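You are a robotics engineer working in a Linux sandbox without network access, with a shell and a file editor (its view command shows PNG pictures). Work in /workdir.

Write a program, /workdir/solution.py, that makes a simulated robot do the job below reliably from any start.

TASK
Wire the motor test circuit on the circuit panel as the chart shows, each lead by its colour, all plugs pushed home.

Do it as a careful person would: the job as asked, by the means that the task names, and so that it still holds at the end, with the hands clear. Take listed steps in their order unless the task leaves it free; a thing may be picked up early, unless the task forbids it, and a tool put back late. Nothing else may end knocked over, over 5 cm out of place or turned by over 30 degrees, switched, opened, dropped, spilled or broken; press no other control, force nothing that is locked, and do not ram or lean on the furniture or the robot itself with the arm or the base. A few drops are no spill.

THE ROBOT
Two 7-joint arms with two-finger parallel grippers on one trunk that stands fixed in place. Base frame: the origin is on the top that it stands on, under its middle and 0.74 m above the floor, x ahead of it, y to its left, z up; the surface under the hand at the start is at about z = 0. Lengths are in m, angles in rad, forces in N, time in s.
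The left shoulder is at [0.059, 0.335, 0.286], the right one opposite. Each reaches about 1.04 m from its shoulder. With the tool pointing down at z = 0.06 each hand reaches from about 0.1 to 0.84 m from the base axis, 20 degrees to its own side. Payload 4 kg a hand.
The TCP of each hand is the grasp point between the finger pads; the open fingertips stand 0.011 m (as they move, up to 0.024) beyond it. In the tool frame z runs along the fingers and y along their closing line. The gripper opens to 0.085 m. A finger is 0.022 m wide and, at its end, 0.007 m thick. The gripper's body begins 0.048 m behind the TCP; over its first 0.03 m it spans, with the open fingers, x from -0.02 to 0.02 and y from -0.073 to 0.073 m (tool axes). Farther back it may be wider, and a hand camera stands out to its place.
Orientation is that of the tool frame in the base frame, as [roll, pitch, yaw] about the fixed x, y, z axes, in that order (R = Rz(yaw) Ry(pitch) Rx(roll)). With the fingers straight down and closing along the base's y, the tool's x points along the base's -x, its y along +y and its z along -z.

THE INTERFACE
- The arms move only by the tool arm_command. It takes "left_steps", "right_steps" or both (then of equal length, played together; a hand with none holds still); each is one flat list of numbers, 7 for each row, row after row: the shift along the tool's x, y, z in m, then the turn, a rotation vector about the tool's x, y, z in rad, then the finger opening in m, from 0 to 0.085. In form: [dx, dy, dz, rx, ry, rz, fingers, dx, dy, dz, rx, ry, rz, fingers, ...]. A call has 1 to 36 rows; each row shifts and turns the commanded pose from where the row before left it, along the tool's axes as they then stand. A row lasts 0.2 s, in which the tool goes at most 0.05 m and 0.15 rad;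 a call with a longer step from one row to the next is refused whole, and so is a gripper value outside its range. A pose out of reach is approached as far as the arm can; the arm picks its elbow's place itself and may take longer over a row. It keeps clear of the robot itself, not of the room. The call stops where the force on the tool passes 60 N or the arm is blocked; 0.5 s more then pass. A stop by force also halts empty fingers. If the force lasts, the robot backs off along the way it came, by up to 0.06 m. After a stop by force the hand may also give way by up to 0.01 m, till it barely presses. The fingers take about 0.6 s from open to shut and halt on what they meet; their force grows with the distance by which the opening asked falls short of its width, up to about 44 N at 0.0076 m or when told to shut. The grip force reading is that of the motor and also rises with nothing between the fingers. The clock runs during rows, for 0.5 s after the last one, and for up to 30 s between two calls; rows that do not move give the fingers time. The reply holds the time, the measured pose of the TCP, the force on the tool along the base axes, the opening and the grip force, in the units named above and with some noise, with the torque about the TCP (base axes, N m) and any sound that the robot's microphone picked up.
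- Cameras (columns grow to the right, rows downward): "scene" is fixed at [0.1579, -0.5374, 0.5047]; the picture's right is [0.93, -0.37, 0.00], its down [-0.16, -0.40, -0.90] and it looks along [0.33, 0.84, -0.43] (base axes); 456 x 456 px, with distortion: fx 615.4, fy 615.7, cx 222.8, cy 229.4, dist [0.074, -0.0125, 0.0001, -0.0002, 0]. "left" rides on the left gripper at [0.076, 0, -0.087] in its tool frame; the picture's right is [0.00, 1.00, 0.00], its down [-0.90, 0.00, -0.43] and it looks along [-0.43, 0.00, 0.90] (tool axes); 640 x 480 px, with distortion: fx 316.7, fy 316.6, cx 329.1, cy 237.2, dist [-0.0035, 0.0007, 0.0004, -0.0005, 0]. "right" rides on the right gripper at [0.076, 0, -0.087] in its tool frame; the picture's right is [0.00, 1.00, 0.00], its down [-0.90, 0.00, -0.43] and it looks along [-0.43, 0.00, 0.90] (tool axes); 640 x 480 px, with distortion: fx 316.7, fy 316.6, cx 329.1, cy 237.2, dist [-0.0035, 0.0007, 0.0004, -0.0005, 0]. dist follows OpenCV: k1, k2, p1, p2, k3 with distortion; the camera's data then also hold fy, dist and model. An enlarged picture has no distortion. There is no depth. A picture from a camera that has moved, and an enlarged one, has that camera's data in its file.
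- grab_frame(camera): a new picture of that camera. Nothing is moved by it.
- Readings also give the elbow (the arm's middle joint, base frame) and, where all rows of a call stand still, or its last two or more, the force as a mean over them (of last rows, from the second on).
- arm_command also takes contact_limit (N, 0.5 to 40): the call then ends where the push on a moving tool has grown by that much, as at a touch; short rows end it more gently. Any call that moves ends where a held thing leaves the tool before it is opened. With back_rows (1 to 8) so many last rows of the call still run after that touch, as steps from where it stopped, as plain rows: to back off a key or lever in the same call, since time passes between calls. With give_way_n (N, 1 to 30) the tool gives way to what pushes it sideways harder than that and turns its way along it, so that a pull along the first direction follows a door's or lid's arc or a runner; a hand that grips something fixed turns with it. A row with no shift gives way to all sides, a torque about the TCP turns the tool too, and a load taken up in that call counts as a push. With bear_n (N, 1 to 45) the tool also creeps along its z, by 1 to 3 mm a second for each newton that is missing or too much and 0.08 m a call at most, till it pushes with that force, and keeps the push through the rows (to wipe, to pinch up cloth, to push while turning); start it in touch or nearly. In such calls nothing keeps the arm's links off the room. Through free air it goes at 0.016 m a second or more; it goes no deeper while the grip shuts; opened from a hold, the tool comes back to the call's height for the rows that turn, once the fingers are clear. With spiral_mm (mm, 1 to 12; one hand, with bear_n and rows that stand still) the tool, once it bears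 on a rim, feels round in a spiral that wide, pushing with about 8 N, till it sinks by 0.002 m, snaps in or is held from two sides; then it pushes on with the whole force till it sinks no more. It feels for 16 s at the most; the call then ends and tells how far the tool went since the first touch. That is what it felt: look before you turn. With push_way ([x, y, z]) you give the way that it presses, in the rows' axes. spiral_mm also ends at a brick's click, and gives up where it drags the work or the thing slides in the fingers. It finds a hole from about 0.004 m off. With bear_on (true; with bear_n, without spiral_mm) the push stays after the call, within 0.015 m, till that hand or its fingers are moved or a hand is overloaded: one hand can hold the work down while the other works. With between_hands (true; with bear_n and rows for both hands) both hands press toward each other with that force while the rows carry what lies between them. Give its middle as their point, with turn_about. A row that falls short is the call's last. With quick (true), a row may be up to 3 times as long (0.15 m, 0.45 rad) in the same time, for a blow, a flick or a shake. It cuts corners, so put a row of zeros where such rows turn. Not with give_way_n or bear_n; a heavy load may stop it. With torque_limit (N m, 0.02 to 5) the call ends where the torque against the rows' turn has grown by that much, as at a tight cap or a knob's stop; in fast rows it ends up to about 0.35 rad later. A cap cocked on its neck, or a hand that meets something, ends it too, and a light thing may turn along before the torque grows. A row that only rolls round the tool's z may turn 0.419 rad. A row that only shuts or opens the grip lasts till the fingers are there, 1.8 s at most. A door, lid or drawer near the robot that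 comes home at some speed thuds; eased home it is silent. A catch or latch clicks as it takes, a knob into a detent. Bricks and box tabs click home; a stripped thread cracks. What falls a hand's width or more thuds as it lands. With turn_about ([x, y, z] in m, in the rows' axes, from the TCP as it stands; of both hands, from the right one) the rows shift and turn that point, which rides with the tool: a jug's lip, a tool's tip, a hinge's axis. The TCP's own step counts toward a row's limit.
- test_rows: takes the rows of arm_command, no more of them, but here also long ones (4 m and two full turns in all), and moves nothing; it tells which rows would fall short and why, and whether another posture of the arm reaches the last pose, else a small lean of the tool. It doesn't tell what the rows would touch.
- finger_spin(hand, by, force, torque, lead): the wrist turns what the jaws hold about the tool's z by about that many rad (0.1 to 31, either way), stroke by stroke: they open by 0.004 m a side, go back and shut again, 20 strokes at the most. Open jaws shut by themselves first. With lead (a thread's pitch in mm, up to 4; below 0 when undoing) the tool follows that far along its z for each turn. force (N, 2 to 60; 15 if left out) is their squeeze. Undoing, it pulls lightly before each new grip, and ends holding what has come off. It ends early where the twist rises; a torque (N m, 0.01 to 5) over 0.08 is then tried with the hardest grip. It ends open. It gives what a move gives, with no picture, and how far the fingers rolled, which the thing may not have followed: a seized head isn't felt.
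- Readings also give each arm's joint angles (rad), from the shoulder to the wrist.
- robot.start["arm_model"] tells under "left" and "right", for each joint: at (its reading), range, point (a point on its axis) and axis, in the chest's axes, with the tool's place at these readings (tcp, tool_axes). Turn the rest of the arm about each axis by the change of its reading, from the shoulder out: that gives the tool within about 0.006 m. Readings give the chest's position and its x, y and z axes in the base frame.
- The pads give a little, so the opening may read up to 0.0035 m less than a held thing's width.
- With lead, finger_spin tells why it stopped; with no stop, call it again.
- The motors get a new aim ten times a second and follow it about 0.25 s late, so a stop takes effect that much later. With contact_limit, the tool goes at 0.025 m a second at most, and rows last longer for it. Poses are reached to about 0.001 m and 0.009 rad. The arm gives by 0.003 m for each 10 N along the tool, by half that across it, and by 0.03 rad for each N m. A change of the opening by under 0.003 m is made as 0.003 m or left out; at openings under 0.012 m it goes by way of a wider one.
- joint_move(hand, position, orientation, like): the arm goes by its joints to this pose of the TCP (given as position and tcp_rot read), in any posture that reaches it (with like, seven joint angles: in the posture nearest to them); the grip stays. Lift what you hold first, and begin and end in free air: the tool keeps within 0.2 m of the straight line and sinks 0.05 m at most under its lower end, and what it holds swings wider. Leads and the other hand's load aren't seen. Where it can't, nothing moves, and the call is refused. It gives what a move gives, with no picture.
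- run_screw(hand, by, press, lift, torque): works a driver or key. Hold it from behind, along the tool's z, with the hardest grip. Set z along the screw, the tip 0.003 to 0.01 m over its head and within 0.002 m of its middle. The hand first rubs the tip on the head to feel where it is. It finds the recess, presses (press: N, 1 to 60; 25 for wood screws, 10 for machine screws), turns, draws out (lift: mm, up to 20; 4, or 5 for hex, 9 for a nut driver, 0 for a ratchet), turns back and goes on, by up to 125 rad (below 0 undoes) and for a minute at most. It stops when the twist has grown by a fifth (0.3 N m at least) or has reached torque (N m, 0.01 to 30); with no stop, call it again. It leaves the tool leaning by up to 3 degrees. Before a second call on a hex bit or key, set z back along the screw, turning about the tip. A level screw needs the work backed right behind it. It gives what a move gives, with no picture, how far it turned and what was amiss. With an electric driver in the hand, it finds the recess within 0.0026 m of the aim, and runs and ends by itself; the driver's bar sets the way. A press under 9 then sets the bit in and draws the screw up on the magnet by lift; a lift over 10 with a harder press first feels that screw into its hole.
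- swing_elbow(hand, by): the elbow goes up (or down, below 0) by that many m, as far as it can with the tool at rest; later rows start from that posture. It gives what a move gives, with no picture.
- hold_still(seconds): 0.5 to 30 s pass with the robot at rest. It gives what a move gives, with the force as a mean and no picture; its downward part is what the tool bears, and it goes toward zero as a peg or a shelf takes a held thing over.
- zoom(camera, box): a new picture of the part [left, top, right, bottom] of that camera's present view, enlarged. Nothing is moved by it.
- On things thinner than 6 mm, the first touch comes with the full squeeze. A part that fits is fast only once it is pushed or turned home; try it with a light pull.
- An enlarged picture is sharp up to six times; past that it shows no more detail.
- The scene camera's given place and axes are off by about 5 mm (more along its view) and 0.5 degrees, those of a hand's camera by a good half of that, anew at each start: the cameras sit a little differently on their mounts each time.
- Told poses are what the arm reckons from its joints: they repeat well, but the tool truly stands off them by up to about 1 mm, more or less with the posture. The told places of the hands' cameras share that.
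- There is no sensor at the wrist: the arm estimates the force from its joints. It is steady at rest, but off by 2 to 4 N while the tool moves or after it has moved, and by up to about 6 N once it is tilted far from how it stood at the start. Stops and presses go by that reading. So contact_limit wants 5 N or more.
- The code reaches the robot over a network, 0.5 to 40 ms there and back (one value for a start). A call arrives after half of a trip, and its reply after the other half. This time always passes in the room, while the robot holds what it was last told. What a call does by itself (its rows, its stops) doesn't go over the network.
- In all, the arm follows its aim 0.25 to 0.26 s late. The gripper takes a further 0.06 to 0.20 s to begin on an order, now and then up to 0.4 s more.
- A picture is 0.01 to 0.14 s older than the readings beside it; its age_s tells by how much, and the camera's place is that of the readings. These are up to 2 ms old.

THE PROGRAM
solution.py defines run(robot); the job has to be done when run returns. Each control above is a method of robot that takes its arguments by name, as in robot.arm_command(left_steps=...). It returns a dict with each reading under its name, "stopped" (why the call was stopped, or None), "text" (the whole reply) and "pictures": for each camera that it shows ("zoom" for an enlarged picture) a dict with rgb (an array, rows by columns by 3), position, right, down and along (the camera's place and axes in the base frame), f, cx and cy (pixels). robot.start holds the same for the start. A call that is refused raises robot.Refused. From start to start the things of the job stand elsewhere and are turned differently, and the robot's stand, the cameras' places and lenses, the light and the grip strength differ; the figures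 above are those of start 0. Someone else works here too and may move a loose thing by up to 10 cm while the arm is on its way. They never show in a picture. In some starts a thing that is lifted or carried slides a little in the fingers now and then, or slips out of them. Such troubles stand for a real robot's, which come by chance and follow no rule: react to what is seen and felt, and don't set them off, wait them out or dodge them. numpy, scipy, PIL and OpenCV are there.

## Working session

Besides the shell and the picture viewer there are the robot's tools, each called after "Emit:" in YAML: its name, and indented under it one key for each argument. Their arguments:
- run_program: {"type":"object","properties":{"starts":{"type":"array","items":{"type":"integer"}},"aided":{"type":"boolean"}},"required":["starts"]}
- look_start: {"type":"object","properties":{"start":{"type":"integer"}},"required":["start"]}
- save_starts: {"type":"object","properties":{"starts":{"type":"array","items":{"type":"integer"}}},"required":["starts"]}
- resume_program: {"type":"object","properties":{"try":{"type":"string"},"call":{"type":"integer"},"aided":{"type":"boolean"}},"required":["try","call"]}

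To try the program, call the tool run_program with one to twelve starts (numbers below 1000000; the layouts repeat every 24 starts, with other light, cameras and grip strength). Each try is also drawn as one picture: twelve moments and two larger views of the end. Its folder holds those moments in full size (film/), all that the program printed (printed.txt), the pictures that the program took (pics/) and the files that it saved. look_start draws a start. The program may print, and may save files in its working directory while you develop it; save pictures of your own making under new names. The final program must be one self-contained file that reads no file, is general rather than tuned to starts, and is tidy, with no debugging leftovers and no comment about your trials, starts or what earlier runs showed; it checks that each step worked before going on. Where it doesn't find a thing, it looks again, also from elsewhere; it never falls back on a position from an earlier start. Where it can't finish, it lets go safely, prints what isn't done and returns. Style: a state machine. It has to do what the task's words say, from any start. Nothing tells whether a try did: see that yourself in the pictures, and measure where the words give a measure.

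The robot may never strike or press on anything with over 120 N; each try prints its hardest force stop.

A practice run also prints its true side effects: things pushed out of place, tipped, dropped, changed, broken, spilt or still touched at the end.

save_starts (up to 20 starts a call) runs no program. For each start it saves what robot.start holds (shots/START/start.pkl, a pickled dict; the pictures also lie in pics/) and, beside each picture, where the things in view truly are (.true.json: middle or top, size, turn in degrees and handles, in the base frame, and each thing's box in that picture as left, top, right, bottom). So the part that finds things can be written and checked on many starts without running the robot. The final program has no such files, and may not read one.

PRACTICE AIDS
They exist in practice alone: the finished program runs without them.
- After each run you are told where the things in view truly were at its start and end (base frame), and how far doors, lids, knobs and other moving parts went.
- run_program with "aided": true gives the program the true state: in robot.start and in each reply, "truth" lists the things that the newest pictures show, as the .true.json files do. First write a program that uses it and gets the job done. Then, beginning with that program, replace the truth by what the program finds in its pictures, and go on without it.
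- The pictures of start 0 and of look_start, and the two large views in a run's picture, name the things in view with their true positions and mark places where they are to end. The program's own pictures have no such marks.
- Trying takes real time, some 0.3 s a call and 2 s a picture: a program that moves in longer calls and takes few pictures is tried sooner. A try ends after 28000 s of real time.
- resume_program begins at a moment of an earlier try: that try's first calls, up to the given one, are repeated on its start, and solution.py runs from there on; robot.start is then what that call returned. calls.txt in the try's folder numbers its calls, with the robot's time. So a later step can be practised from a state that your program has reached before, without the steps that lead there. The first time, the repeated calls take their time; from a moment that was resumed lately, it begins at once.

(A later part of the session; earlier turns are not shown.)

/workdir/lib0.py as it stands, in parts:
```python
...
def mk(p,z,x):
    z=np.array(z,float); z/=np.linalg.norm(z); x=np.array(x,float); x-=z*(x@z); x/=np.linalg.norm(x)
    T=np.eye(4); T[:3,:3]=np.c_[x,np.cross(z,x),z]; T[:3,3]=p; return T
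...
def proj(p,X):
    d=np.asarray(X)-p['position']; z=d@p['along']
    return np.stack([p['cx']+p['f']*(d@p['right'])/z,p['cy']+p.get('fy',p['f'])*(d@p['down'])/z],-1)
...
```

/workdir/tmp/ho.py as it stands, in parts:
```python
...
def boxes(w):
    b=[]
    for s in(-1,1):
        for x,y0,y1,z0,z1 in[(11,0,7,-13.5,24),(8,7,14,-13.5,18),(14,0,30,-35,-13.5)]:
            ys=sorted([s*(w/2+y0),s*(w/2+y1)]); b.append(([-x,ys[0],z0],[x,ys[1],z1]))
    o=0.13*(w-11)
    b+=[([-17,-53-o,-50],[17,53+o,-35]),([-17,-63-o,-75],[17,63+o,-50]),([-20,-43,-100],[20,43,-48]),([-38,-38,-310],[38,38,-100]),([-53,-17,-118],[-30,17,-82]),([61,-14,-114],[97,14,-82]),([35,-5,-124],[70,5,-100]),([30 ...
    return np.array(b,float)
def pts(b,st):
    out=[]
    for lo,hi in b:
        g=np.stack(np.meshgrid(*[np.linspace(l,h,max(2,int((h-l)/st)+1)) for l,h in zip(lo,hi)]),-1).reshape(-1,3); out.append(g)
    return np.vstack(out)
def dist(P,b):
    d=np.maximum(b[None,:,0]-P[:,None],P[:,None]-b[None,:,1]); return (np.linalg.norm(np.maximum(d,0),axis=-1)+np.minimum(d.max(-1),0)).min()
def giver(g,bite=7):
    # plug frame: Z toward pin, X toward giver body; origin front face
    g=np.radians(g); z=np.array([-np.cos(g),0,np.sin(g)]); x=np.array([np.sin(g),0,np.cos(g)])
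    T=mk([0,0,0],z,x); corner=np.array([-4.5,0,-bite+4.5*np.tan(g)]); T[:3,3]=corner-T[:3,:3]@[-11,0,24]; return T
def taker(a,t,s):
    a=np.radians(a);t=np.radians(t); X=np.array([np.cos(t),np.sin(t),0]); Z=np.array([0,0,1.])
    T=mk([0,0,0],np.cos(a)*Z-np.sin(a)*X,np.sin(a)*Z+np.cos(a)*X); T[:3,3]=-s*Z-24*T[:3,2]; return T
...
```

View /workdir/tmp/b.png

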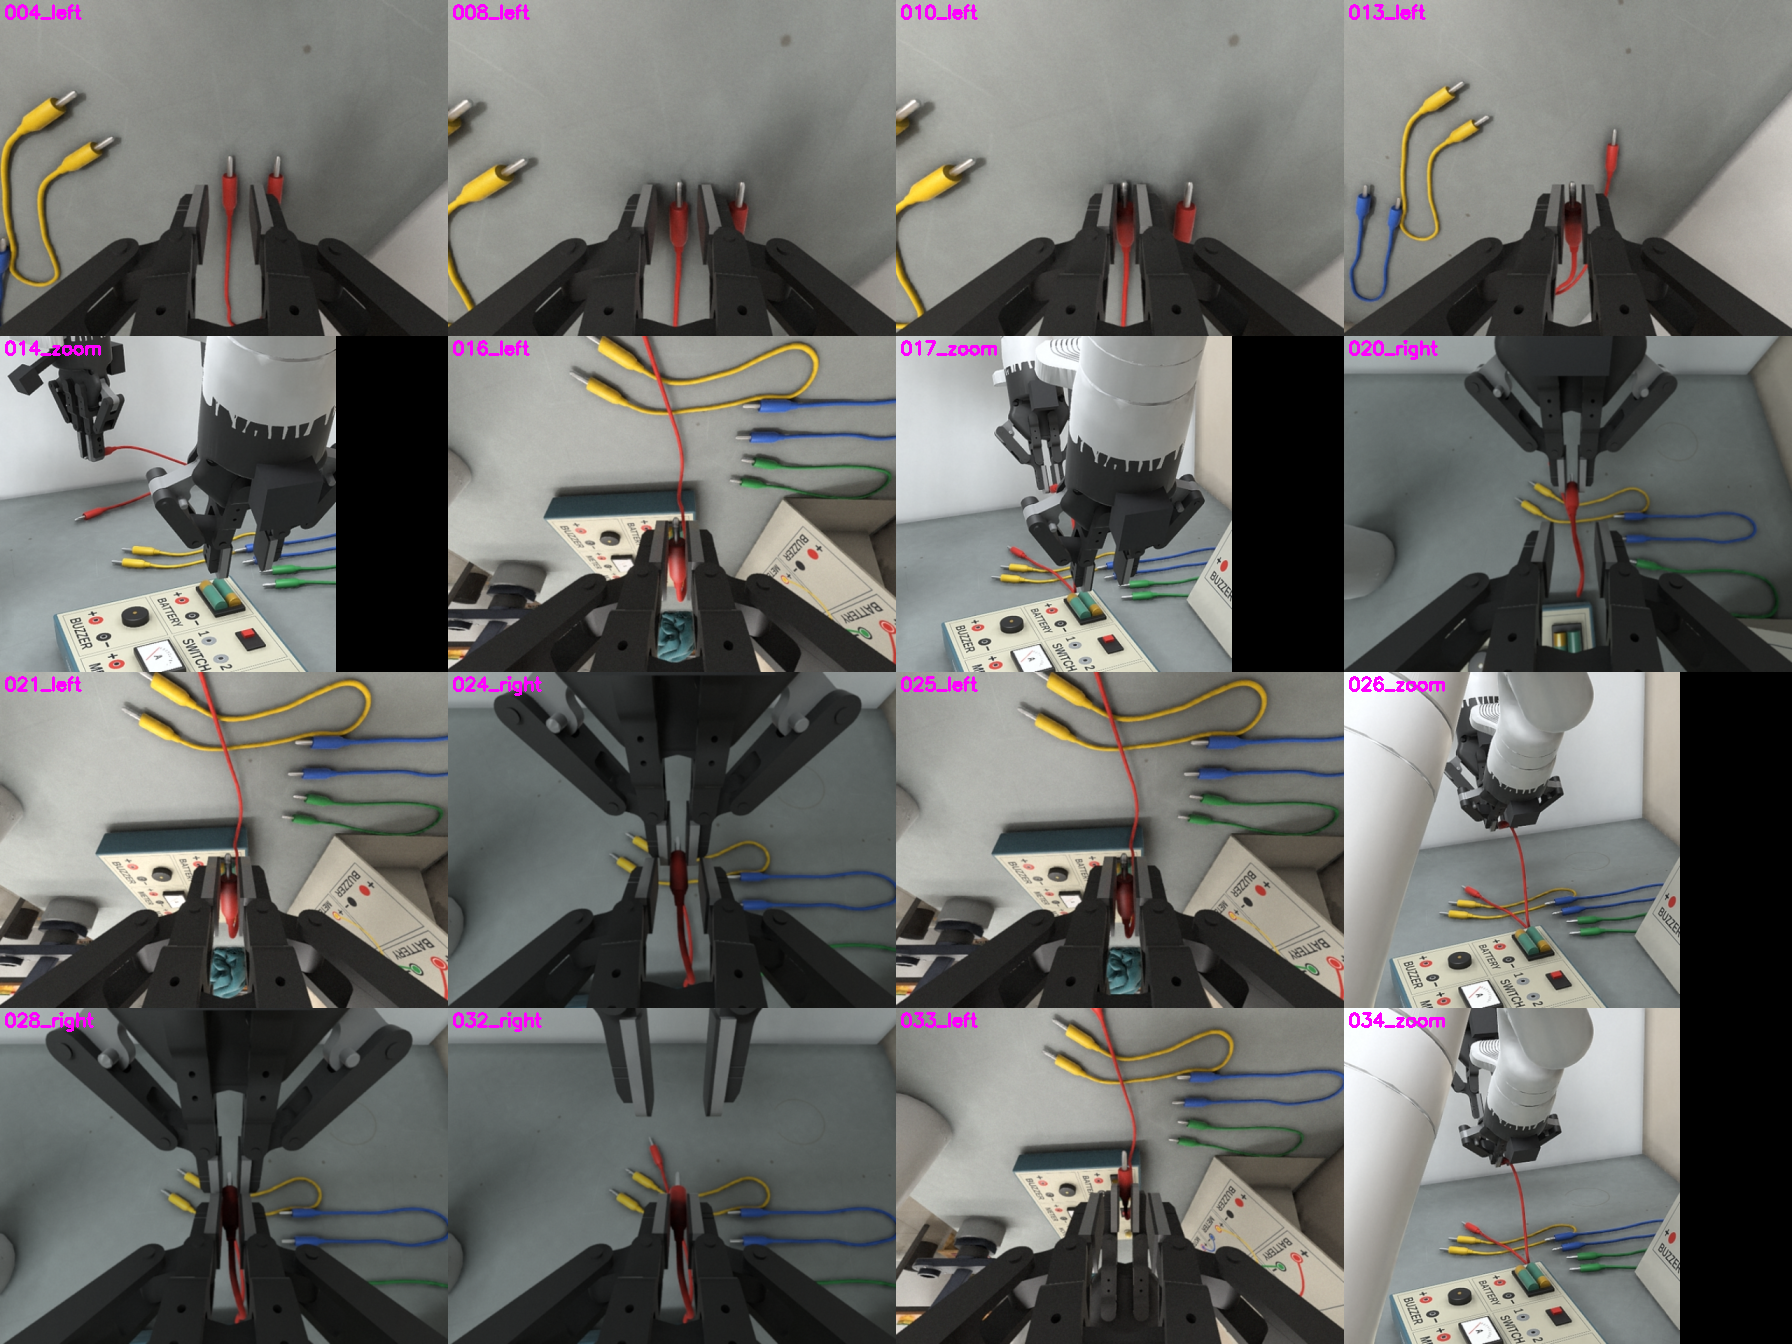

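View /workdir/tmp/a.png

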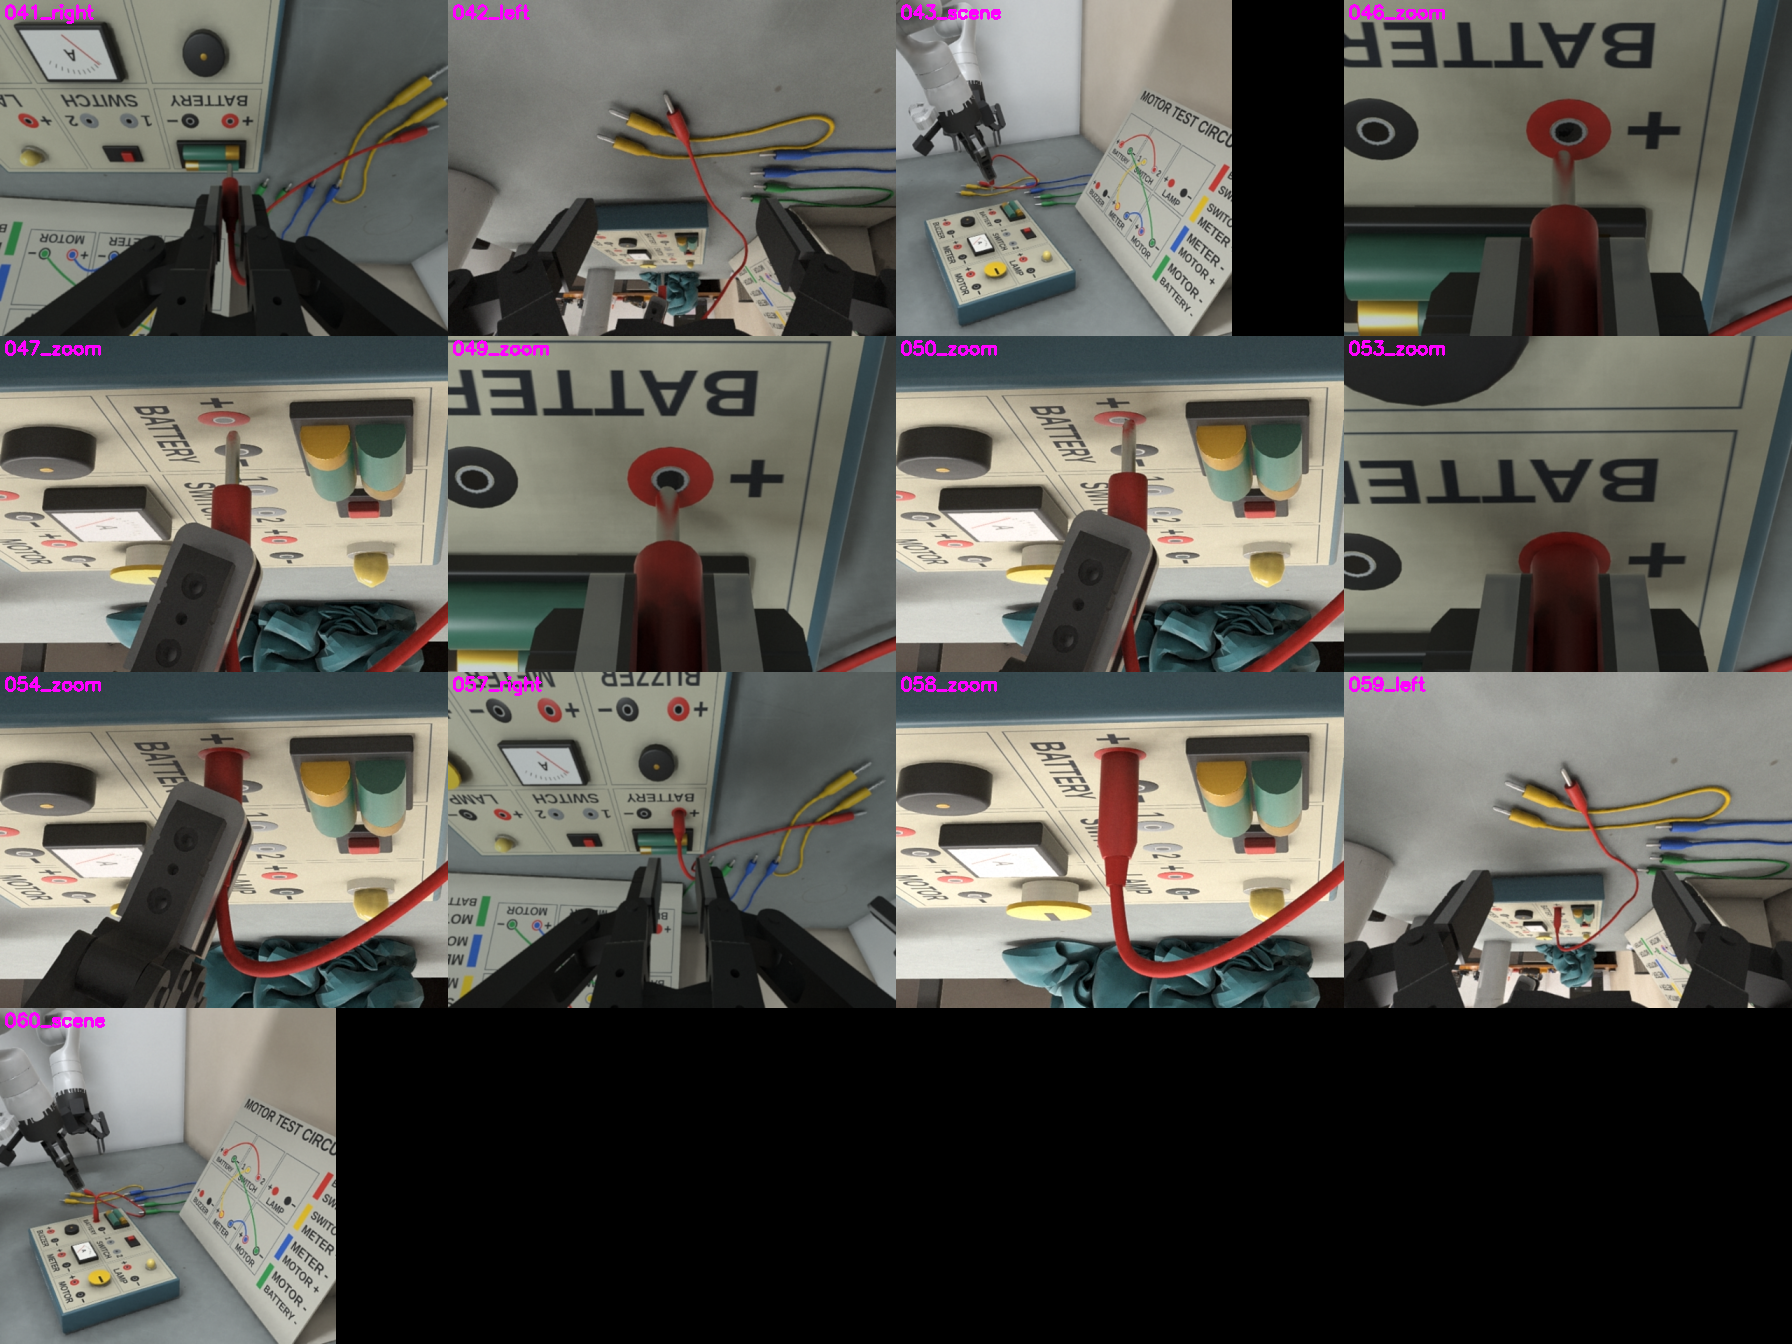

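```bash
cd /workdir && python - <<'E'
import pickle,json,numpy as np
np.set_printoptions(precision=3,suppress=True,linewidth=200)
s=pickle.load(open('shots/0/start.pkl','rb'))
print([k for k in s])
for h in('left','right'):
    m=s['arm_model'][h]
    for k in m: print(h,k,np.array(m[k]).tolist())
print({k:v for k,v in s['pictures']['left'].items() if k!='rgb'})
for i in range(24):
    s=pickle.load(open(f'shots/{i}/start.pkl','rb'))
    th={}
    for c in('left','right','scene'):
        for t in json.load(open(f'shots/{i}/pics/000_{c}.true.json'))['things']: th[(t['name'],tuple(t['centre']))]=t
    p=[t for t in th.values() if t['name']=='circuit panel'][0]; c=[t for t in th.values() if t['name']=='wiring chart'][0]
    pl=[t for t in th.values() if t['name'].endswith('plug')]
    print(i,p['centre'],p['yaw'],p['foot_top_z'],c['centre'],c['yaw'],np.array(s['left_position']).round(2),np.array(s['right_position']).round(2),' '.join('%s%.2f'%(t['name'][0],np.hypot(t['centre'][0]-.059,t['centre'][1]-.335)) for t in pl))
E
```

```text
['stopped', 'text', 't', 'left_position', 'left_tcp_rot', 'left_force', 'left_wrist_torque', 'left_gripper_width', 'left_grasp_force', 'left_joint angles', 'left_elbow', 'right_position', 'right_tcp_rot', 'right_force', 'right_wrist_torque', 'right_gripper_width', 'right_grasp_force', 'right_joint angles', 'right_elbow', 'chest position', 'chest axes', 'pictures', 'arm_model']
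left at [-0.20944, 0.11432, 0.45099, 1.56853, -0.04957, 1.46852, -2.47994]
left range [[-3.05433, 3.05433], [-2.19911, 2.19911], [-3.05433, 3.05433], [0.03491, 2.53073], [-3.05433, 3.05433], [-2.04204, 2.04204], [-3.05433, 3.05433]]
left point [[0.06, 0.33, -0.1283], [0.0589, 0.3353, 0.0], [0.081, 0.3465, 0.209], [0.1084, 0.3464, 0.4177], [0.2758, 0.469, 0.3965], [0.3589, 0.5337, 0.3859], [0.3592, 0.5338, 0.2184]]
left axis [[0.0, 0.0, -1.0], [-0.2079, 0.9782, 0.0], [0.1116, 0.0237, 0.9935], [-0.6106, 0.7904, 0.0497], [0.7843, 0.6122, -0.1004], [-0.6153, 0.7883, 0.0003], [0.0011, 0.0013, -1.0]]
left slides [False, False, False, False, False, False, False]
left tcp [0.3594, 0.534, 0.0764]
left tool_axes [[-1.0, -0.001, -0.0011], [-0.001, 1.0, 0.0013], [0.0011, 0.0013, -1.0]]
right at [0.84038, 0.66323, 0.05812, 1.04528, -0.03683, 1.43361, 2.35253]
right range [[-3.05433, 3.05433], [-2.19911, 2.19911], [-3.05433, 3.05433], [0.03491, 2.53073], [-3.05433, 3.05433], [-2.04204, 2.04204], [-3.05433, 3.05433]]
right point [[0.06, -0.33, -0.1283], [0.064, -0.3336, 0.0], [0.1552, -0.2414, 0.1658], [0.2371, -0.1404, 0.3314], [0.3779, 0.0107, 0.3027], [0.4517, 0.0853, 0.2882], [0.4515, 0.0855, 0.1208]]
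right axis [[0.0, 0.0, 1.0], [-0.7449, 0.6672, 0.0], [-0.4108, -0.4586, -0.788], [-0.713, 0.7002, -0.0358], [-0.6976, -0.7034, 0.1364], [-0.71, 0.7043, 0.0006], [0.0002, -0.0006, 1.0]]
right slides [False, False, False, False, False, False, False]
right tcp [0.4515, 0.0856, -0.0213]
right tool_axes [[-1.0, -0.0004, 0.0002], [-0.0004, 1.0, 0.0006], [-0.0002, 0.0006, -1.0]]
{'position': array([0.282, 0.532, 0.448]), 'right': array([-0.001,  1.   ,  0.001]), 'down': array([0.902, 0.001, 0.431]), 'along': array([ 0.431,  0.001, -0.902]), 'f': 316.7, 'cx': 329.1, 'cy': 237.2, 'fy': 316.6, 'dist': array([-0.004,  0.001,  0.   , -0.001,  0.   ]), 'model': 'radial', 'age_s': 0.032}
0 [0.293, 0.138, 0.028] -86.0 [0.0, 0.056] [0.597, 0.049, 0.133] -92.0 [0.36 0.53 0.36] [0.45 0.09 0.26] r0.32 r0.31 y0.27 y0.25 b0.39 b0.39 g0.40 g0.39
1 [0.258, 0.176, 0.028] -87.0 [0.0, 0.056] [0.555, 0.129, 0.133] -88.0 [0.5  0.52 0.29] [0.38 0.03 0.28] r0.27 r0.25 y0.35 y0.33 b0.42 b0.42 g0.18 g0.18
2 [0.318, 0.178, 0.028] -90.0 [0.0, 0.056] [0.598, 0.075, 0.133] -93.0 [0.43 0.46 0.31] [0.38 0.01 0.26] r0.31 r0.28 y0.40 y0.38 b0.25 b0.24 g0.37 g0.36
3 [0.327, 0.144, 0.028] -100.0 [0.0, 0.056] [0.608, 0.099, 0.133] -92.0 [0.36 0.51 0.34] [0.38 0.03 0.3 ] r0.42 r0.39 y0.29 y0.27 b0.27 b0.25 g0.38 g0.40
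4 [0.274, -0.093, 0.028] -101.0 [0.0, 0.056] [0.542, -0.226, 0.133] -94.0 [0.25 0.28 0.29] [ 0.46 -0.06  0.23] r0.25 r0.27 y0.37 y0.38 b0.27 b0.29 g0.44 g0.44
5 [0.25, -0.1, 0.028] -116.0 [0.0, 0.056] [0.541, -0.267, 0.133] -92.0 [0.27 0.26 0.36] [ 0.37 -0.04  0.3 ] r0.20 r0.19 y0.23 y0.26 b0.24 b0.28 g0.45 g0.47
6 [0.268, 0.162, 0.028] -116.0 [0.0, 0.056] [0.544, 0.105, 0.133] -91.0 [0.37 0.55 0.33] [0.38 0.03 0.29] r0.30 r0.27 y0.42 y0.41 b0.24 b0.21 g0.38 g0.36
7 [0.311, 0.161, 0.028] -78.0 [0.0, 0.056] [0.59, 0.02, 0.133] -83.0 [0.45 0.5  0.33] [0.37 0.07 0.23] r0.25 r0.23 y0.38 y0.38 b0.45 b0.45 g0.20 g0.19
8 [0.298, 0.164, 0.028] -100.0 [0.0, 0.056] [0.607, 0.049, 0.133] -91.0 [0.46 0.61 0.27] [0.38 0.03 0.27] r0.46 r0.43 y0.36 y0.33 b0.32 b0.32 g0.23 g0.20
9 [0.287, 0.231, 0.028] -79.0 [0.0, 0.056] [0.595, 0.142, 0.133] -86.0 [0.41 0.63 0.33] [0.37 0.04 0.3 ] r0.39 r0.35 y0.45 y0.44 b0.44 b0.42 g0.28 g0.25
10 [0.238, -0.117, 0.028] -91.0 [0.0, 0.056] [0.55, -0.173, 0.133] -90.0 [0.26 0.28 0.27] [ 0.38 -0.01  0.3 ] r0.17 r0.20 y0.37 y0.40 b0.26 b0.26 g0.39 g0.40
11 [0.225, -0.079, 0.028] -103.0 [0.0, 0.056] [0.542, -0.206, 0.133] -91.0 [0.4  0.37 0.31] [0.38 0.   0.34] r0.18 r0.19 y0.30 y0.32 b0.24 b0.26 g0.33 g0.35
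12 [0.292, 0.161, 0.028] -71.0 [0.0, 0.056] [0.598, 0.003, 0.133] -91.0 [0.41 0.51 0.35] [0.38 0.01 0.23] r0.35 r0.34 y0.27 y0.26 b0.24 b0.22 g0.43 g0.43
13 [0.277, 0.194, 0.028] -70.0 [0.0, 0.056] [0.55, 0.11, 0.133] -93.0 [0.39 0.49 0.34] [0.38 0.01 0.27] r0.43 r0.40 y0.26 y0.24 b0.41 b0.41 g0.30 g0.29
14 [0.32, 0.164, 0.028] -108.0 [0.0, 0.056] [0.603, 0.069, 0.133] -90.0 [0.44 0.57 0.35] [0.37 0.03 0.3 ] r0.24 r0.22 y0.36 y0.34 b0.45 b0.43 g0.29 g0.29
15 [0.304, 0.165, 0.028] -96.0 [0.0, 0.056] [0.591, 0.087, 0.133] -86.0 [0.5  0.54 0.32] [0.37 0.05 0.23] y0.22 y0.20 b0.43 b0.42 g0.40 g0.41
16 [0.253, 0.178, 0.028] -76.0 [0.0, 0.056] [0.545, 0.125, 0.133] -94.0 [0.4  0.47 0.32] [0.37 0.06 0.26] r0.39 r0.36 y0.25 y0.23 b0.18 b0.18 g0.27 g0.25
17 [0.267, 0.176, 0.028] -92.0 [0.0, 0.056] [0.56, 0.093, 0.133] -90.0 [0.52 0.53 0.29] [0.45 0.09 0.29] r0.35 r0.31 y0.39 y0.38 b0.38 b0.38 g0.26 g0.24
18 [0.283, 0.167, 0.028] -106.0 [0.0, 0.056] [0.604, 0.086, 0.133] -91.0 [0.43 0.46 0.3 ] [0.38 0.   0.26] r0.34 r0.30 y0.39 y0.36 b0.24 b0.21 g0.29 g0.29
19 [0.326, 0.169, 0.028] -103.0 [0.0, 0.056] [0.599, 0.098, 0.133] -89.0 [0.43 0.45 0.32] [0.38 0.02 0.23] r0.39 r0.37 y0.28 y0.28 b0.20 b0.19 g0.31 g0.30
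20 [0.261, 0.147, 0.028] -91.0 [0.0, 0.056] [0.551, 0.058, 0.133] -89.0 [0.35 0.52 0.36] [0.37 0.06 0.27] r0.23 r0.19 y0.39 y0.37 b0.28 b0.26 g0.18 g0.17
21 [0.256, 0.156, 0.028] -99.0 [0.0, 0.056] [0.541, 0.14, 0.133] -93.0 [0.43 0.57 0.31] [0.37 0.04 0.23] r0.33 r0.31 y0.42 y0.41 b0.17 b0.15 g0.31 g0.30
22 [0.312, 0.204, 0.028] -102.0 [0.0, 0.056] [0.61, 0.119, 0.133] -90.0 [0.45 0.61 0.27] [ 0.38 -0.    0.23] r0.40 r0.37 y0.49 y0.48 b0.24 b0.23 g0.36 g0.37
23 [0.261, -0.098, 0.028] -88.0 [0.0, 0.056] [0.547, -0.183, 0.133] -91.0 [0.32 0.33 0.35] [ 0.37 -0.02  0.36] r0.24 r0.26 y0.28 y0.29 b0.21 b0.24 g0.37 g0.39
```

```bash
cd /workdir && cat > tmp/ho2.py <<'E'
exec(open('tmp/ho.py').read().split('for w in (24,)')[0])
def giver2(g,side,bite=7):
    T=giver(abs(g),bite) if g>=0 else None
    gr=np.radians(g); z=np.array([-np.cos(gr),0,np.sin(gr)]); x=np.array([np.sin(gr),0,np.cos(gr)])
    T=mk([0,0,0],z,x)
    # pad's cord-side edge crosses the plug axis 'bite' behind the front face; lowest corner 4.5 under the axis
    depth=4.5
    low=max((T[:3,:3]@[sx*11,0,24])@[-1,0,0] for sx in(-1,1))
    T[0,3]=low-depth
    e0=T[:3,:3]@[-11,0,24]+T[:3,3]; k=-e0[0]/z[0]; T[2,3]=-bite-(e0+k*z)[2]
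    if side<0: T[:3,:2]*=-1
    return T
bg=boxes(20); bt=boxes(24); Pf=pts(bt[:6],2); Pb=pts(bt[6:],6)
for side in (1,-1):
 for a in (20,):
  for t in (0,45,60,75,90,105,120,135,180):
    o=''
    for g in (-20,-10,0,10,20,30):
        for s in np.arange(9,30,0.5):
            R=np.linalg.inv(giver2(g,side))@taker(a,t,s)
            if dist(Pf@R[:3,:3].T+R[:3,3],bg)>2: break
        o+=' |g%d: %4.1f %4.0f'%(g,s,dist(Pb@R[:3,:3].T+R[:3,3],bg))
    print('side',side,'tw%3d'%t,o)
E
python tmp/ho2.py
```

```text
side 1 tw  0  |g-20:  9.5   61 |g-10: 11.0   49 |g0: 13.0   30 |g10: 15.0    9 |g20: 17.0   -2 |g30: 19.5  -22
side 1 tw 45  |g-20:  9.0   57 |g-10: 13.0   57 |g0: 13.0   38 |g10: 14.5   21 |g20: 18.0    6 |g30: 24.5   -3
side 1 tw 60  |g-20:  9.0   56 |g-10:  9.0   54 |g0: 13.0   37 |g10: 12.0   19 |g20: 15.5    4 |g30: 19.5   -8
side 1 tw 75  |g-20:  9.0   56 |g-10:  9.0   55 |g0:  9.0   37 |g10: 10.5   22 |g20: 14.0    9 |g30: 17.5   -3
side 1 tw 90  |g-20:  9.0   56 |g-10: 11.0   57 |g0: 13.0   48 |g10: 16.5   35 |g20: 20.0   19 |g30: 25.0    4
side 1 tw105  |g-20: 10.0   58 |g-10: 11.5   57 |g0: 13.0   51 |g10: 16.0   42 |g20: 19.0   26 |g30: 22.5   11
side 1 tw120  |g-20: 11.0   59 |g-10: 12.0   58 |g0: 13.0   56 |g10: 14.5   48 |g20: 17.0   38 |g30: 19.5   28
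side 1 tw135  |g-20: 12.0   61 |g-10: 13.0   60 |g0: 13.0   60 |g10: 13.5   54 |g20: 15.0   45 |g30: 17.5   35
side 1 tw180  |g-20:  9.0   63 |g-10:  9.5   61 |g0: 11.0   61 |g10: 10.0   61 |g20:  9.5   60 |g30: 12.0   57
side -1 tw  0  |g-20:  9.5   26 |g-10: 11.0    5 |g0: 13.0  -12 |g10: 15.0  -14 |g20: 17.0  -12 |g30: 19.5  -22
side -1 tw 45  |g-20:  9.0   57 |g-10: 13.0   43 |g0: 13.0   22 |g10: 14.5    5 |g20: 18.0   -4 |g30: 24.5  -12
side -1 tw 60  |g-20:  9.0   56 |g-10:  9.0   41 |g0: 13.0   22 |g10: 12.0    6 |g20: 15.5   -5 |g30: 19.5   -9
side -1 tw 75  |g-20:  9.0   56 |g-10:  9.0   46 |g0:  9.0   30 |g10: 10.5   15 |g20: 14.0    0 |g30: 17.5  -11
side -1 tw 90  |g-20:  9.0   56 |g-10: 11.0   55 |g0: 13.0   37 |g10: 16.5   20 |g20: 20.0    4 |g30: 25.0   -3
side -1 tw105  |g-20: 10.0   58 |g-10: 11.5   57 |g0: 13.0   43 |g10: 16.0   30 |g20: 19.0   19 |g30: 22.5   12
side -1 tw120  |g-20: 11.0   59 |g-10: 12.0   58 |g0: 13.0   56 |g10: 14.5   45 |g20: 17.0   36 |g30: 19.5   23
side -1 tw135  |g-20: 12.0   61 |g-10: 13.0   60 |g0: 13.0   60 |g10: 13.5   54 |g20: 15.0   45 |g30: 17.5   23
side -1 tw180  |g-20:  9.0   63 |g-10:  9.5   61 |g0: 11.0   61 |g10: 10.0   61 |g20:  9.5   52 |g30: 12.0   31
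```

```bash
cd /workdir && cat > tmp/col.py <<'E'
import pickle,json,numpy as np,cv2,sys
sys.path.insert(0,'.')
from lib0 import proj
import collections
S=collections.defaultdict(list)
for i in range(24):
    s=pickle.load(open(f'shots/{i}/start.pkl','rb'))
    for c in('left','right'):
        p=s['pictures'][c]; im=p['rgb']; hsv=cv2.cvtColor(im.astype(np.float32)/255,cv2.COLOR_RGB2HSV)
        S['dist'].append([*p['dist'][:2],p['f']])
        S['median'].append(cv2.cvtColor(np.median(im[:250].reshape(-1,3),0).astype(np.float32)[None,None]/255,cv2.COLOR_RGB2HSV)[0,0])
        for t in json.load(open(f'shots/{i}/pics/000_{c}.true.json'))['things']:
            if t['name'].endswith('plug'):
                b=t['box']; 
                if b[0]<0 or b[1]<0 or b[3]>290: continue
                w=hsv[b[1]:b[3]+1,b[0]:b[2]+1].reshape(-1,3); w=w[np.argsort(-w[:,1])[:len(w)//6]]
                h=w[:,0]; h=np.where(h>300,h-360,h)
                S[t['name']].append([np.median(h),*np.median(w[:,1:],0)])
            if t['name']=='circuit panel':
                a=np.radians(t['yaw']); u=np.array([np.cos(a),np.sin(a),0]); v=np.array([-u[1],u[0],0]); c0=np.array([*t['centre'][:2],0])
                for nm,X in(('side',c0-.136*u+[0,0,.02]),('face',c0-.115*u-.015*v+[0,0,.04]),('collar',c0-.107*u+.031*v+[0,0,.04]),('batt',c0-.086*u+.075*v+[0,0,.055]),('disc',c0+.086*u-.02*v+[0,0,.055])):
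                    x,y=proj(p,X).round().astype(int)
                    if 0<=x<640 and 0<=y<290 and (nm!='side' or c=='left'):
                        w=hsv[y,x].copy(); w[0]-=360*(w[0]>300); S[nm].append(w)
np.set_printoptions(precision=3,suppress=True)
for k,v in S.items(): print(k,len(v),np.percentile(v,[0,10,50,90,100],axis=0).T.round(3).tolist())
E
python tmp/col.py
```

```text
Traceback (most recent call last):
  File "/workdir/tmp/col.py", line 14, in <module>
    b=t['box'];
      ~^^^^^^^
KeyError: 'box'
```

View /workdir/runs/008_start0/pics/058_zoom.png

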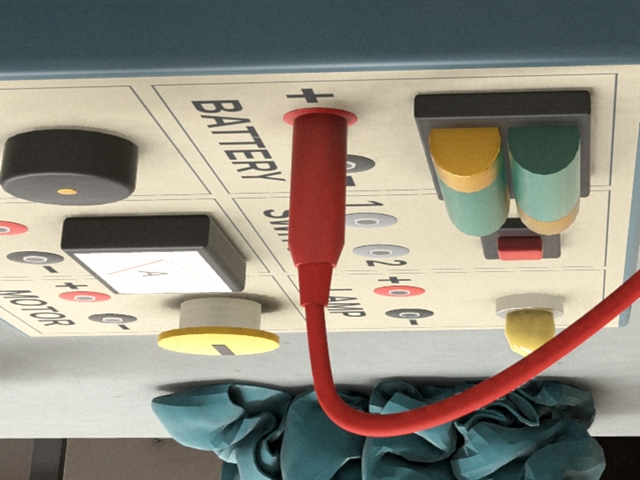

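```bash
cd /workdir && sed -i "s/b=t\['box'\]; /b=t.get('box',[-1]*4)/" tmp/col.py && python tmp/col.py | sed -E 's/([0-9]\.[0-9]{2})[0-9]+/\1/g'
```

```text
dist 48 [[-0.00, -0.00, -0.00, -0.00, -0.00], [0.00, 0.00, 0.00, 0.00, 0.00], [316.7, 316.7, 316.7, 316.7, 316.7]]
median 48 [[33.33, 67.05, 166.5, 204.0, 213.33], [0.01, 0.02, 0.06, 0.11, 0.15], [0.36, 0.42, 0.49, 0.56, 0.60]]
red plug 33 [[nan, nan, nan, nan, nan], [nan, nan, nan, nan, nan], [nan, nan, nan, nan, nan]]
yellow plug 39 [[27.21, 43.96, 45.69, 48.65, 50.30], [0.71, 0.74, 0.77, 0.81, 0.87], [0.50, 0.56, 0.71, 0.82, 0.88]]
blue plug 45 [[nan, nan, nan, nan, nan], [nan, nan, nan, nan, nan], [nan, nan, nan, nan, nan]]
green plug 63 [[nan, nan, nan, nan, nan], [nan, nan, nan, nan, nan], [nan, nan, nan, nan, nan]]
side 17 [[190.90, 193.45, 198.94, 202.86, 204.70], [0.24, 0.25, 0.33, 0.43, 0.46], [0.15, 0.16, 0.21, 0.24, 0.26]]
face 25 [[34.5, 39.90, 50.27, 78.0, 127.5], [0.04, 0.06, 0.11, 0.17, 0.22], [0.52, 0.68, 0.74, 0.81, 0.91]]
collar 36 [[-1.93, 0.0, 4.68, 43.9, 65.45], [0.07, 0.11, 0.28, 0.60, 0.73], [0.20, 0.44, 0.67, 0.86, 0.96]]
batt 40 [[145.0, 151.84, 158.74, 166.05, 171.92], [0.06, 0.30, 0.38, 0.44, 0.46], [0.11, 0.33, 0.42, 0.48, 0.56]]
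disc 15 [[42.62, 44.61, 46.15, 48.24, 51.25], [0.57, 0.60, 0.72, 0.76, 0.77], [0.59, 0.70, 0.81, 0.90, 0.94]]
numpy/_core/fromnumeric.py:3860: RuntimeWarning: Mean of empty slice.
  return _methods._mean(a, axis=axis, dtype=dtype,
numpy/_core/_methods.py:144: RuntimeWarning: invalid value encountered in divide
  ret = ret.dtype.type(ret / rcount)
numpy/_core/_methods.py:136: RuntimeWarning: invalid value encountered in divide
  ret = um.true_divide(
```

```bash
cd /workdir && sed -i "s/np.percentile/np.nanpercentile/" tmp/col.py && python tmp/col.py 2>/dev/null | grep plug | sed -E 's/([0-9]\.[0-9]{2})[0-9]+/\1/g'; cat runs/008_start0/pics/058_zoom.json; cat runs/008_start0/calls.txt | tail -8; tail -30 runs/008_start0/printed.txt | cut -c1-600
```

```text
red plug 33 [[0.50, 1.29, 2.66, 3.32, 4.28], [0.64, 0.66, 0.70, 0.74, 0.76], [0.43, 0.51, 0.59, 0.72, 0.78]]
yellow plug 39 [[27.21, 43.96, 45.69, 48.65, 50.30], [0.71, 0.74, 0.77, 0.81, 0.87], [0.50, 0.56, 0.71, 0.82, 0.88]]
blue plug 45 [[220.21, 221.16, 222.17, 222.88, 223.33], [0.64, 0.65, 0.68, 0.71, 0.73], [0.42, 0.47, 0.53, 0.63, 0.67]]
green plug 63 [[123.75, 129.17, 134.43, 139.23, 150.0], [0.43, 0.54, 0.57, 0.60, 0.61], [0.29, 0.36, 0.41, 0.47, 0.53]]
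{"position": [0.3397, 0.5775, 0.1346], "right": [1.0, -0.0015, 0.0028], "down": [-0.0031, -0.5536, 0.8328], "along": [0.0004, -0.8328, -0.5536], "f": 1632.6, "cx": 441.4, "cy": -396.3, "age_s": 0.026}46 42.9 s zoom
47 42.9 s zoom
48 44.3 s arm_command
49 45.6 s arm_command
50 45.6 s grab_frame
51 45.7 s zoom
52 45.7 s grab_frame
53 45.7 s grab_frame
right t 44.3 dt 1.1 [0.3061, 0.2423, 0.0757] [3.134, 0.386, -3.079] F [-1.0, -1.8, 1.9] w 0.0205 0.1 q [1.525, 0.902, 0.351, 1.337, 0.127, 0.806, 1.803] None []
t: 44.3
left_position: [0.3404, 0.4688, 0.1001]
left_tcp_rot: [3.138, 0.539, 1.567]
left_force: [0.1, 2.9, 1.7]
left_mean force: [0.11, 2.92, 1.67]
left_wrist_torque: [-0.51, 0.34, 0.05]
left_gripper_width: 0.0851
left_grasp_force: 0.1
left_joint angles: [-0.826, 0.609, -0.009, 1.969, -0.422, 1.016, -0.445]
left_elbow: [0.2191, 0.51, 0.6311]
right_position: [0.3061, 0.2423, 0.0757]
right_tcp_rot: [3.134, 0.386, -3.079]
right_force: [-1.0, -1.8, 1.9]
right_mean force: [-0.87, -1.68, 2.19]
right_wrist_torque: [0.29, 0.05, -0.03]
right_gripper_width: 0.0205
right_grasp_force: 0.1
right_joint angles: [1.525, 0.902, 0.351, 1.337, 0.127, 0.806, 1.803]
right_elbow: [0.0809, 0.0008, 0.5449]
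right joints allow a turn about the tool's z of: [2.269, -1.745]
chest position: [-0.0002, 0.0001, 0.286]
chest axes: [[1.0, 0.0, 0.0], [0.0, 1.0, 0.0], [0.0, 0.0, 1.0]]
right t 45.6 dt 0.7 [0.2763, 0.2393, 0.1497] [3.135, 0.386, -3.077] F [0.3, -1.5, 0.8] w 0.0205 0.1 q [1.573, 0.782, 0.342, 1.312, 0.157, 0.96, 1.784] None []
   err mm [-0.13 -0.52  0.17] deg [ 0.01  0.   -0.11]
pic right None (480, 640, 3) dt 0.7 ['right']
pic left [np.float64(258.46783049266475), np.float64(314.5363180247067), np.float64(353.3665305802791), np.float64(407.7622893310842)] (480, 640, 3) dt 0.5 ['zoom']
pic left None (480, 640, 3) dt 0.6 ['left']
pic scene None (456, 456, 3) dt 0.3 ['scene']
[{'name': 'red patch lead', 'centre': [0.381, 0.303, 0.036], 'corners': [[0.429, 0.27, 0.024], [0.351, 0.422, 0.007], [0.351, 0.422, 0.007], [0.317, 0.243, 0.074]], 'top_z': 0.096}, {'name': 'red plug', 'centre': [0.342, 0.444, 0.006], 'size': [0.011, 0.011, 0.051], 'yaw': -163.0, 'tilt': 88, 'foot_top_z': [-0.002, 0.014]}, {'name': 'red plug', 'centre': [0.317, 0.243, 0.05], 'size': [0.011, 0.011, 0.051], 'yaw': -88.0, 'tilt': 0, 'foot_top_z': [0.024, 0.075]}, {'name': 'circuit panel', 'centre': [0.293, 0.138, 0.028], 'size': [0.272, 0.198, 0.056], 'yaw': -86.0, 'tilt': 0, 'foot_top_z': [0.0,
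```

```bash
cd /workdir && python tmp/survey.py 2>&1 | sed -n 15,30p; grep -n "stopped\|heard\|since the first" runs/00[78]*/printed.txt | cut -c1-300 | head; grep -n -B1 -A3 "contact" runs/008_start0/printed.txt | cut -c1-400 | head -30
```

```text
[ 1.000e-04 -9.031e-01 -4.294e-01  7.550e-02  9.999e-01  2.000e-04
 -6.000e-04  0.000e+00  7.000e-04 -4.294e-01  9.031e-01 -8.610e-02]
[-5.000e-04 -9.022e-01 -4.313e-01  7.720e-02  1.000e+00 -3.000e-04
 -8.000e-04  9.000e-04  5.000e-04 -4.313e-01  9.022e-01 -8.680e-02]
[-3.000e-04 -9.025e-01 -4.308e-01  7.630e-02  1.000e+00 -6.000e-04
  4.000e-04  1.000e-03 -6.000e-04 -4.307e-01  9.025e-01 -8.640e-02]
77
rms 0.2726811344029356 [-0.27784863 -0.39870339  0.56732415] [ 0.77277114  0.86676338 -1.60031764]
[[-103.3   32.4   40. ]
 [ -69.4   32.1   39.9]
 [ -17.4   31.6   39.6]
 [  16.7   31.3   39.6]
 [  68.9   30.6   39.7]
 [ 102.9   30.2   39.9]
 [-104.4  -59.6   40. ]
 [ -70.4  -60.    39.9]
runs/007_start0/printed.txt:8:left t 8.2 dt 0.8 [0.2747, 0.5376, 0.0239] [-3.142, 0.005, -2.653] F [0.6, 1.2, 1.4] w 0.0235 0.2 q [-0.583, 0.576, 0.253, 2.356, -0.569, 0.258, -2.281] stopped in row 5 (left hand): the force on the tool changed by as much as was asked; the commanded pose now lies on t
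runs/007_start0/printed.txt:30:stopped in row 5 (left hand): the force on the tool changed by as much as was asked; the commanded pose now lies on the row's line, as far along as the tool got
runs/007_start0/printed.txt:49:{'stopped': None, 'text': 'every row is in reach', 'every row is in reach': '', 'truth': [{'name': 'red patch lead', 'centre': [0.363, 0.344, 0.057], 'corners': [[0.366, 0.29, 0.038], [0.369, 0.292, 0.027], [0.336, 0.458, 0.006], [0.336, 0.458, 0.006]], 'top_z': 0.161}
runs/008_start0/printed.txt:16:right t 36.7 dt 1.5 [0.3097, 0.2426, 0.0926] [-3.14, 0.353, -3.068] F [-0.3, -0.7, 1.4] w 0.0108 43.7 q [1.496, 0.883, 0.34, 1.297, 0.093, 0.871, 1.868] stopped in row 5 (right hand): the force on the tool changed by as much as was asked; the commanded pose now lies on
runs/008_start0/printed.txt:21:right t 42.9 dt 8.5 [0.306, 0.2423, 0.0758] [3.134, 0.388, -3.079] F [-0.6, -1.3, 2.4] w 0.0108 43.6 q [1.525, 0.902, 0.351, 1.339, 0.127, 0.805, 1.803] stopped in row 3 (right hand): it sank and bears again, or is held from two sides; the commanded pose is now the mea
runs/008_start0/printed.txt:42:the right tool went since the first touch: [-0.0037, -0.0005, -0.017]
runs/008_start0/printed.txt:45:heard: snap
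runs/008_start0/printed.txt:46:stopped in row 3 (right hand): it sank and bears again, or is held from two sides; the commanded pose is now the measured one
```

```bash
cd /workdir && cat > tmp/chart.py <<'E'
import pickle,json,numpy as np,cv2,sys
sys.path.insert(0,'.')
from lib0 import proj
ims=[]
for i in range(24):
    s=pickle.load(open(f'shots/{i}/start.pkl','rb'))
    for c in('right',):
        p=s['pictures'][c]
        for t in json.load(open(f'shots/{i}/pics/000_{c}.true.json'))['things']:
            if t['name']=='wiring chart':
                a=np.radians(t['yaw']); u=np.array([np.cos(a),np.sin(a),0]); v=np.array([-u[1],u[0],0]); c0=np.array([*t['centre'][:2],0])
                w=0.0965*v+[0,0,0.265]; w/=np.linalg.norm(w)
                uu,ww=np.meshgrid(np.arange(-0.23,0.23,0.0004),np.arange(0.30,-0.02,-0.0004))
                X=c0-0.0965*v+uu[...,None]*u+ww[...,None]*w
                m=proj(p,X).astype(np.float32); r=cv2.remap(p['rgb'],m[...,0],m[...,1],cv2.INTER_LINEAR).astype(np.float32)
                ok=cv2.remap((cv2.blur(p['rgb'].max(-1),(15,15))>75).astype(np.float32),m[...,0],m[...,1],cv2.INTER_NEAREST)>0
                r[~ok]=np.nan; r*=200/np.nanmedian(r); ims.append(r[::2,::2])
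med=np.nan_to_num(np.nanmedian(ims,0)).clip(0,255).astype(np.uint8)
cv2.imwrite('tmp/a.png',cv2.resize(med,None,fx=2,fy=2)[:,:,::-1])
E
python tmp/chart.py 2>/dev/null
```

```text
(no output)
```

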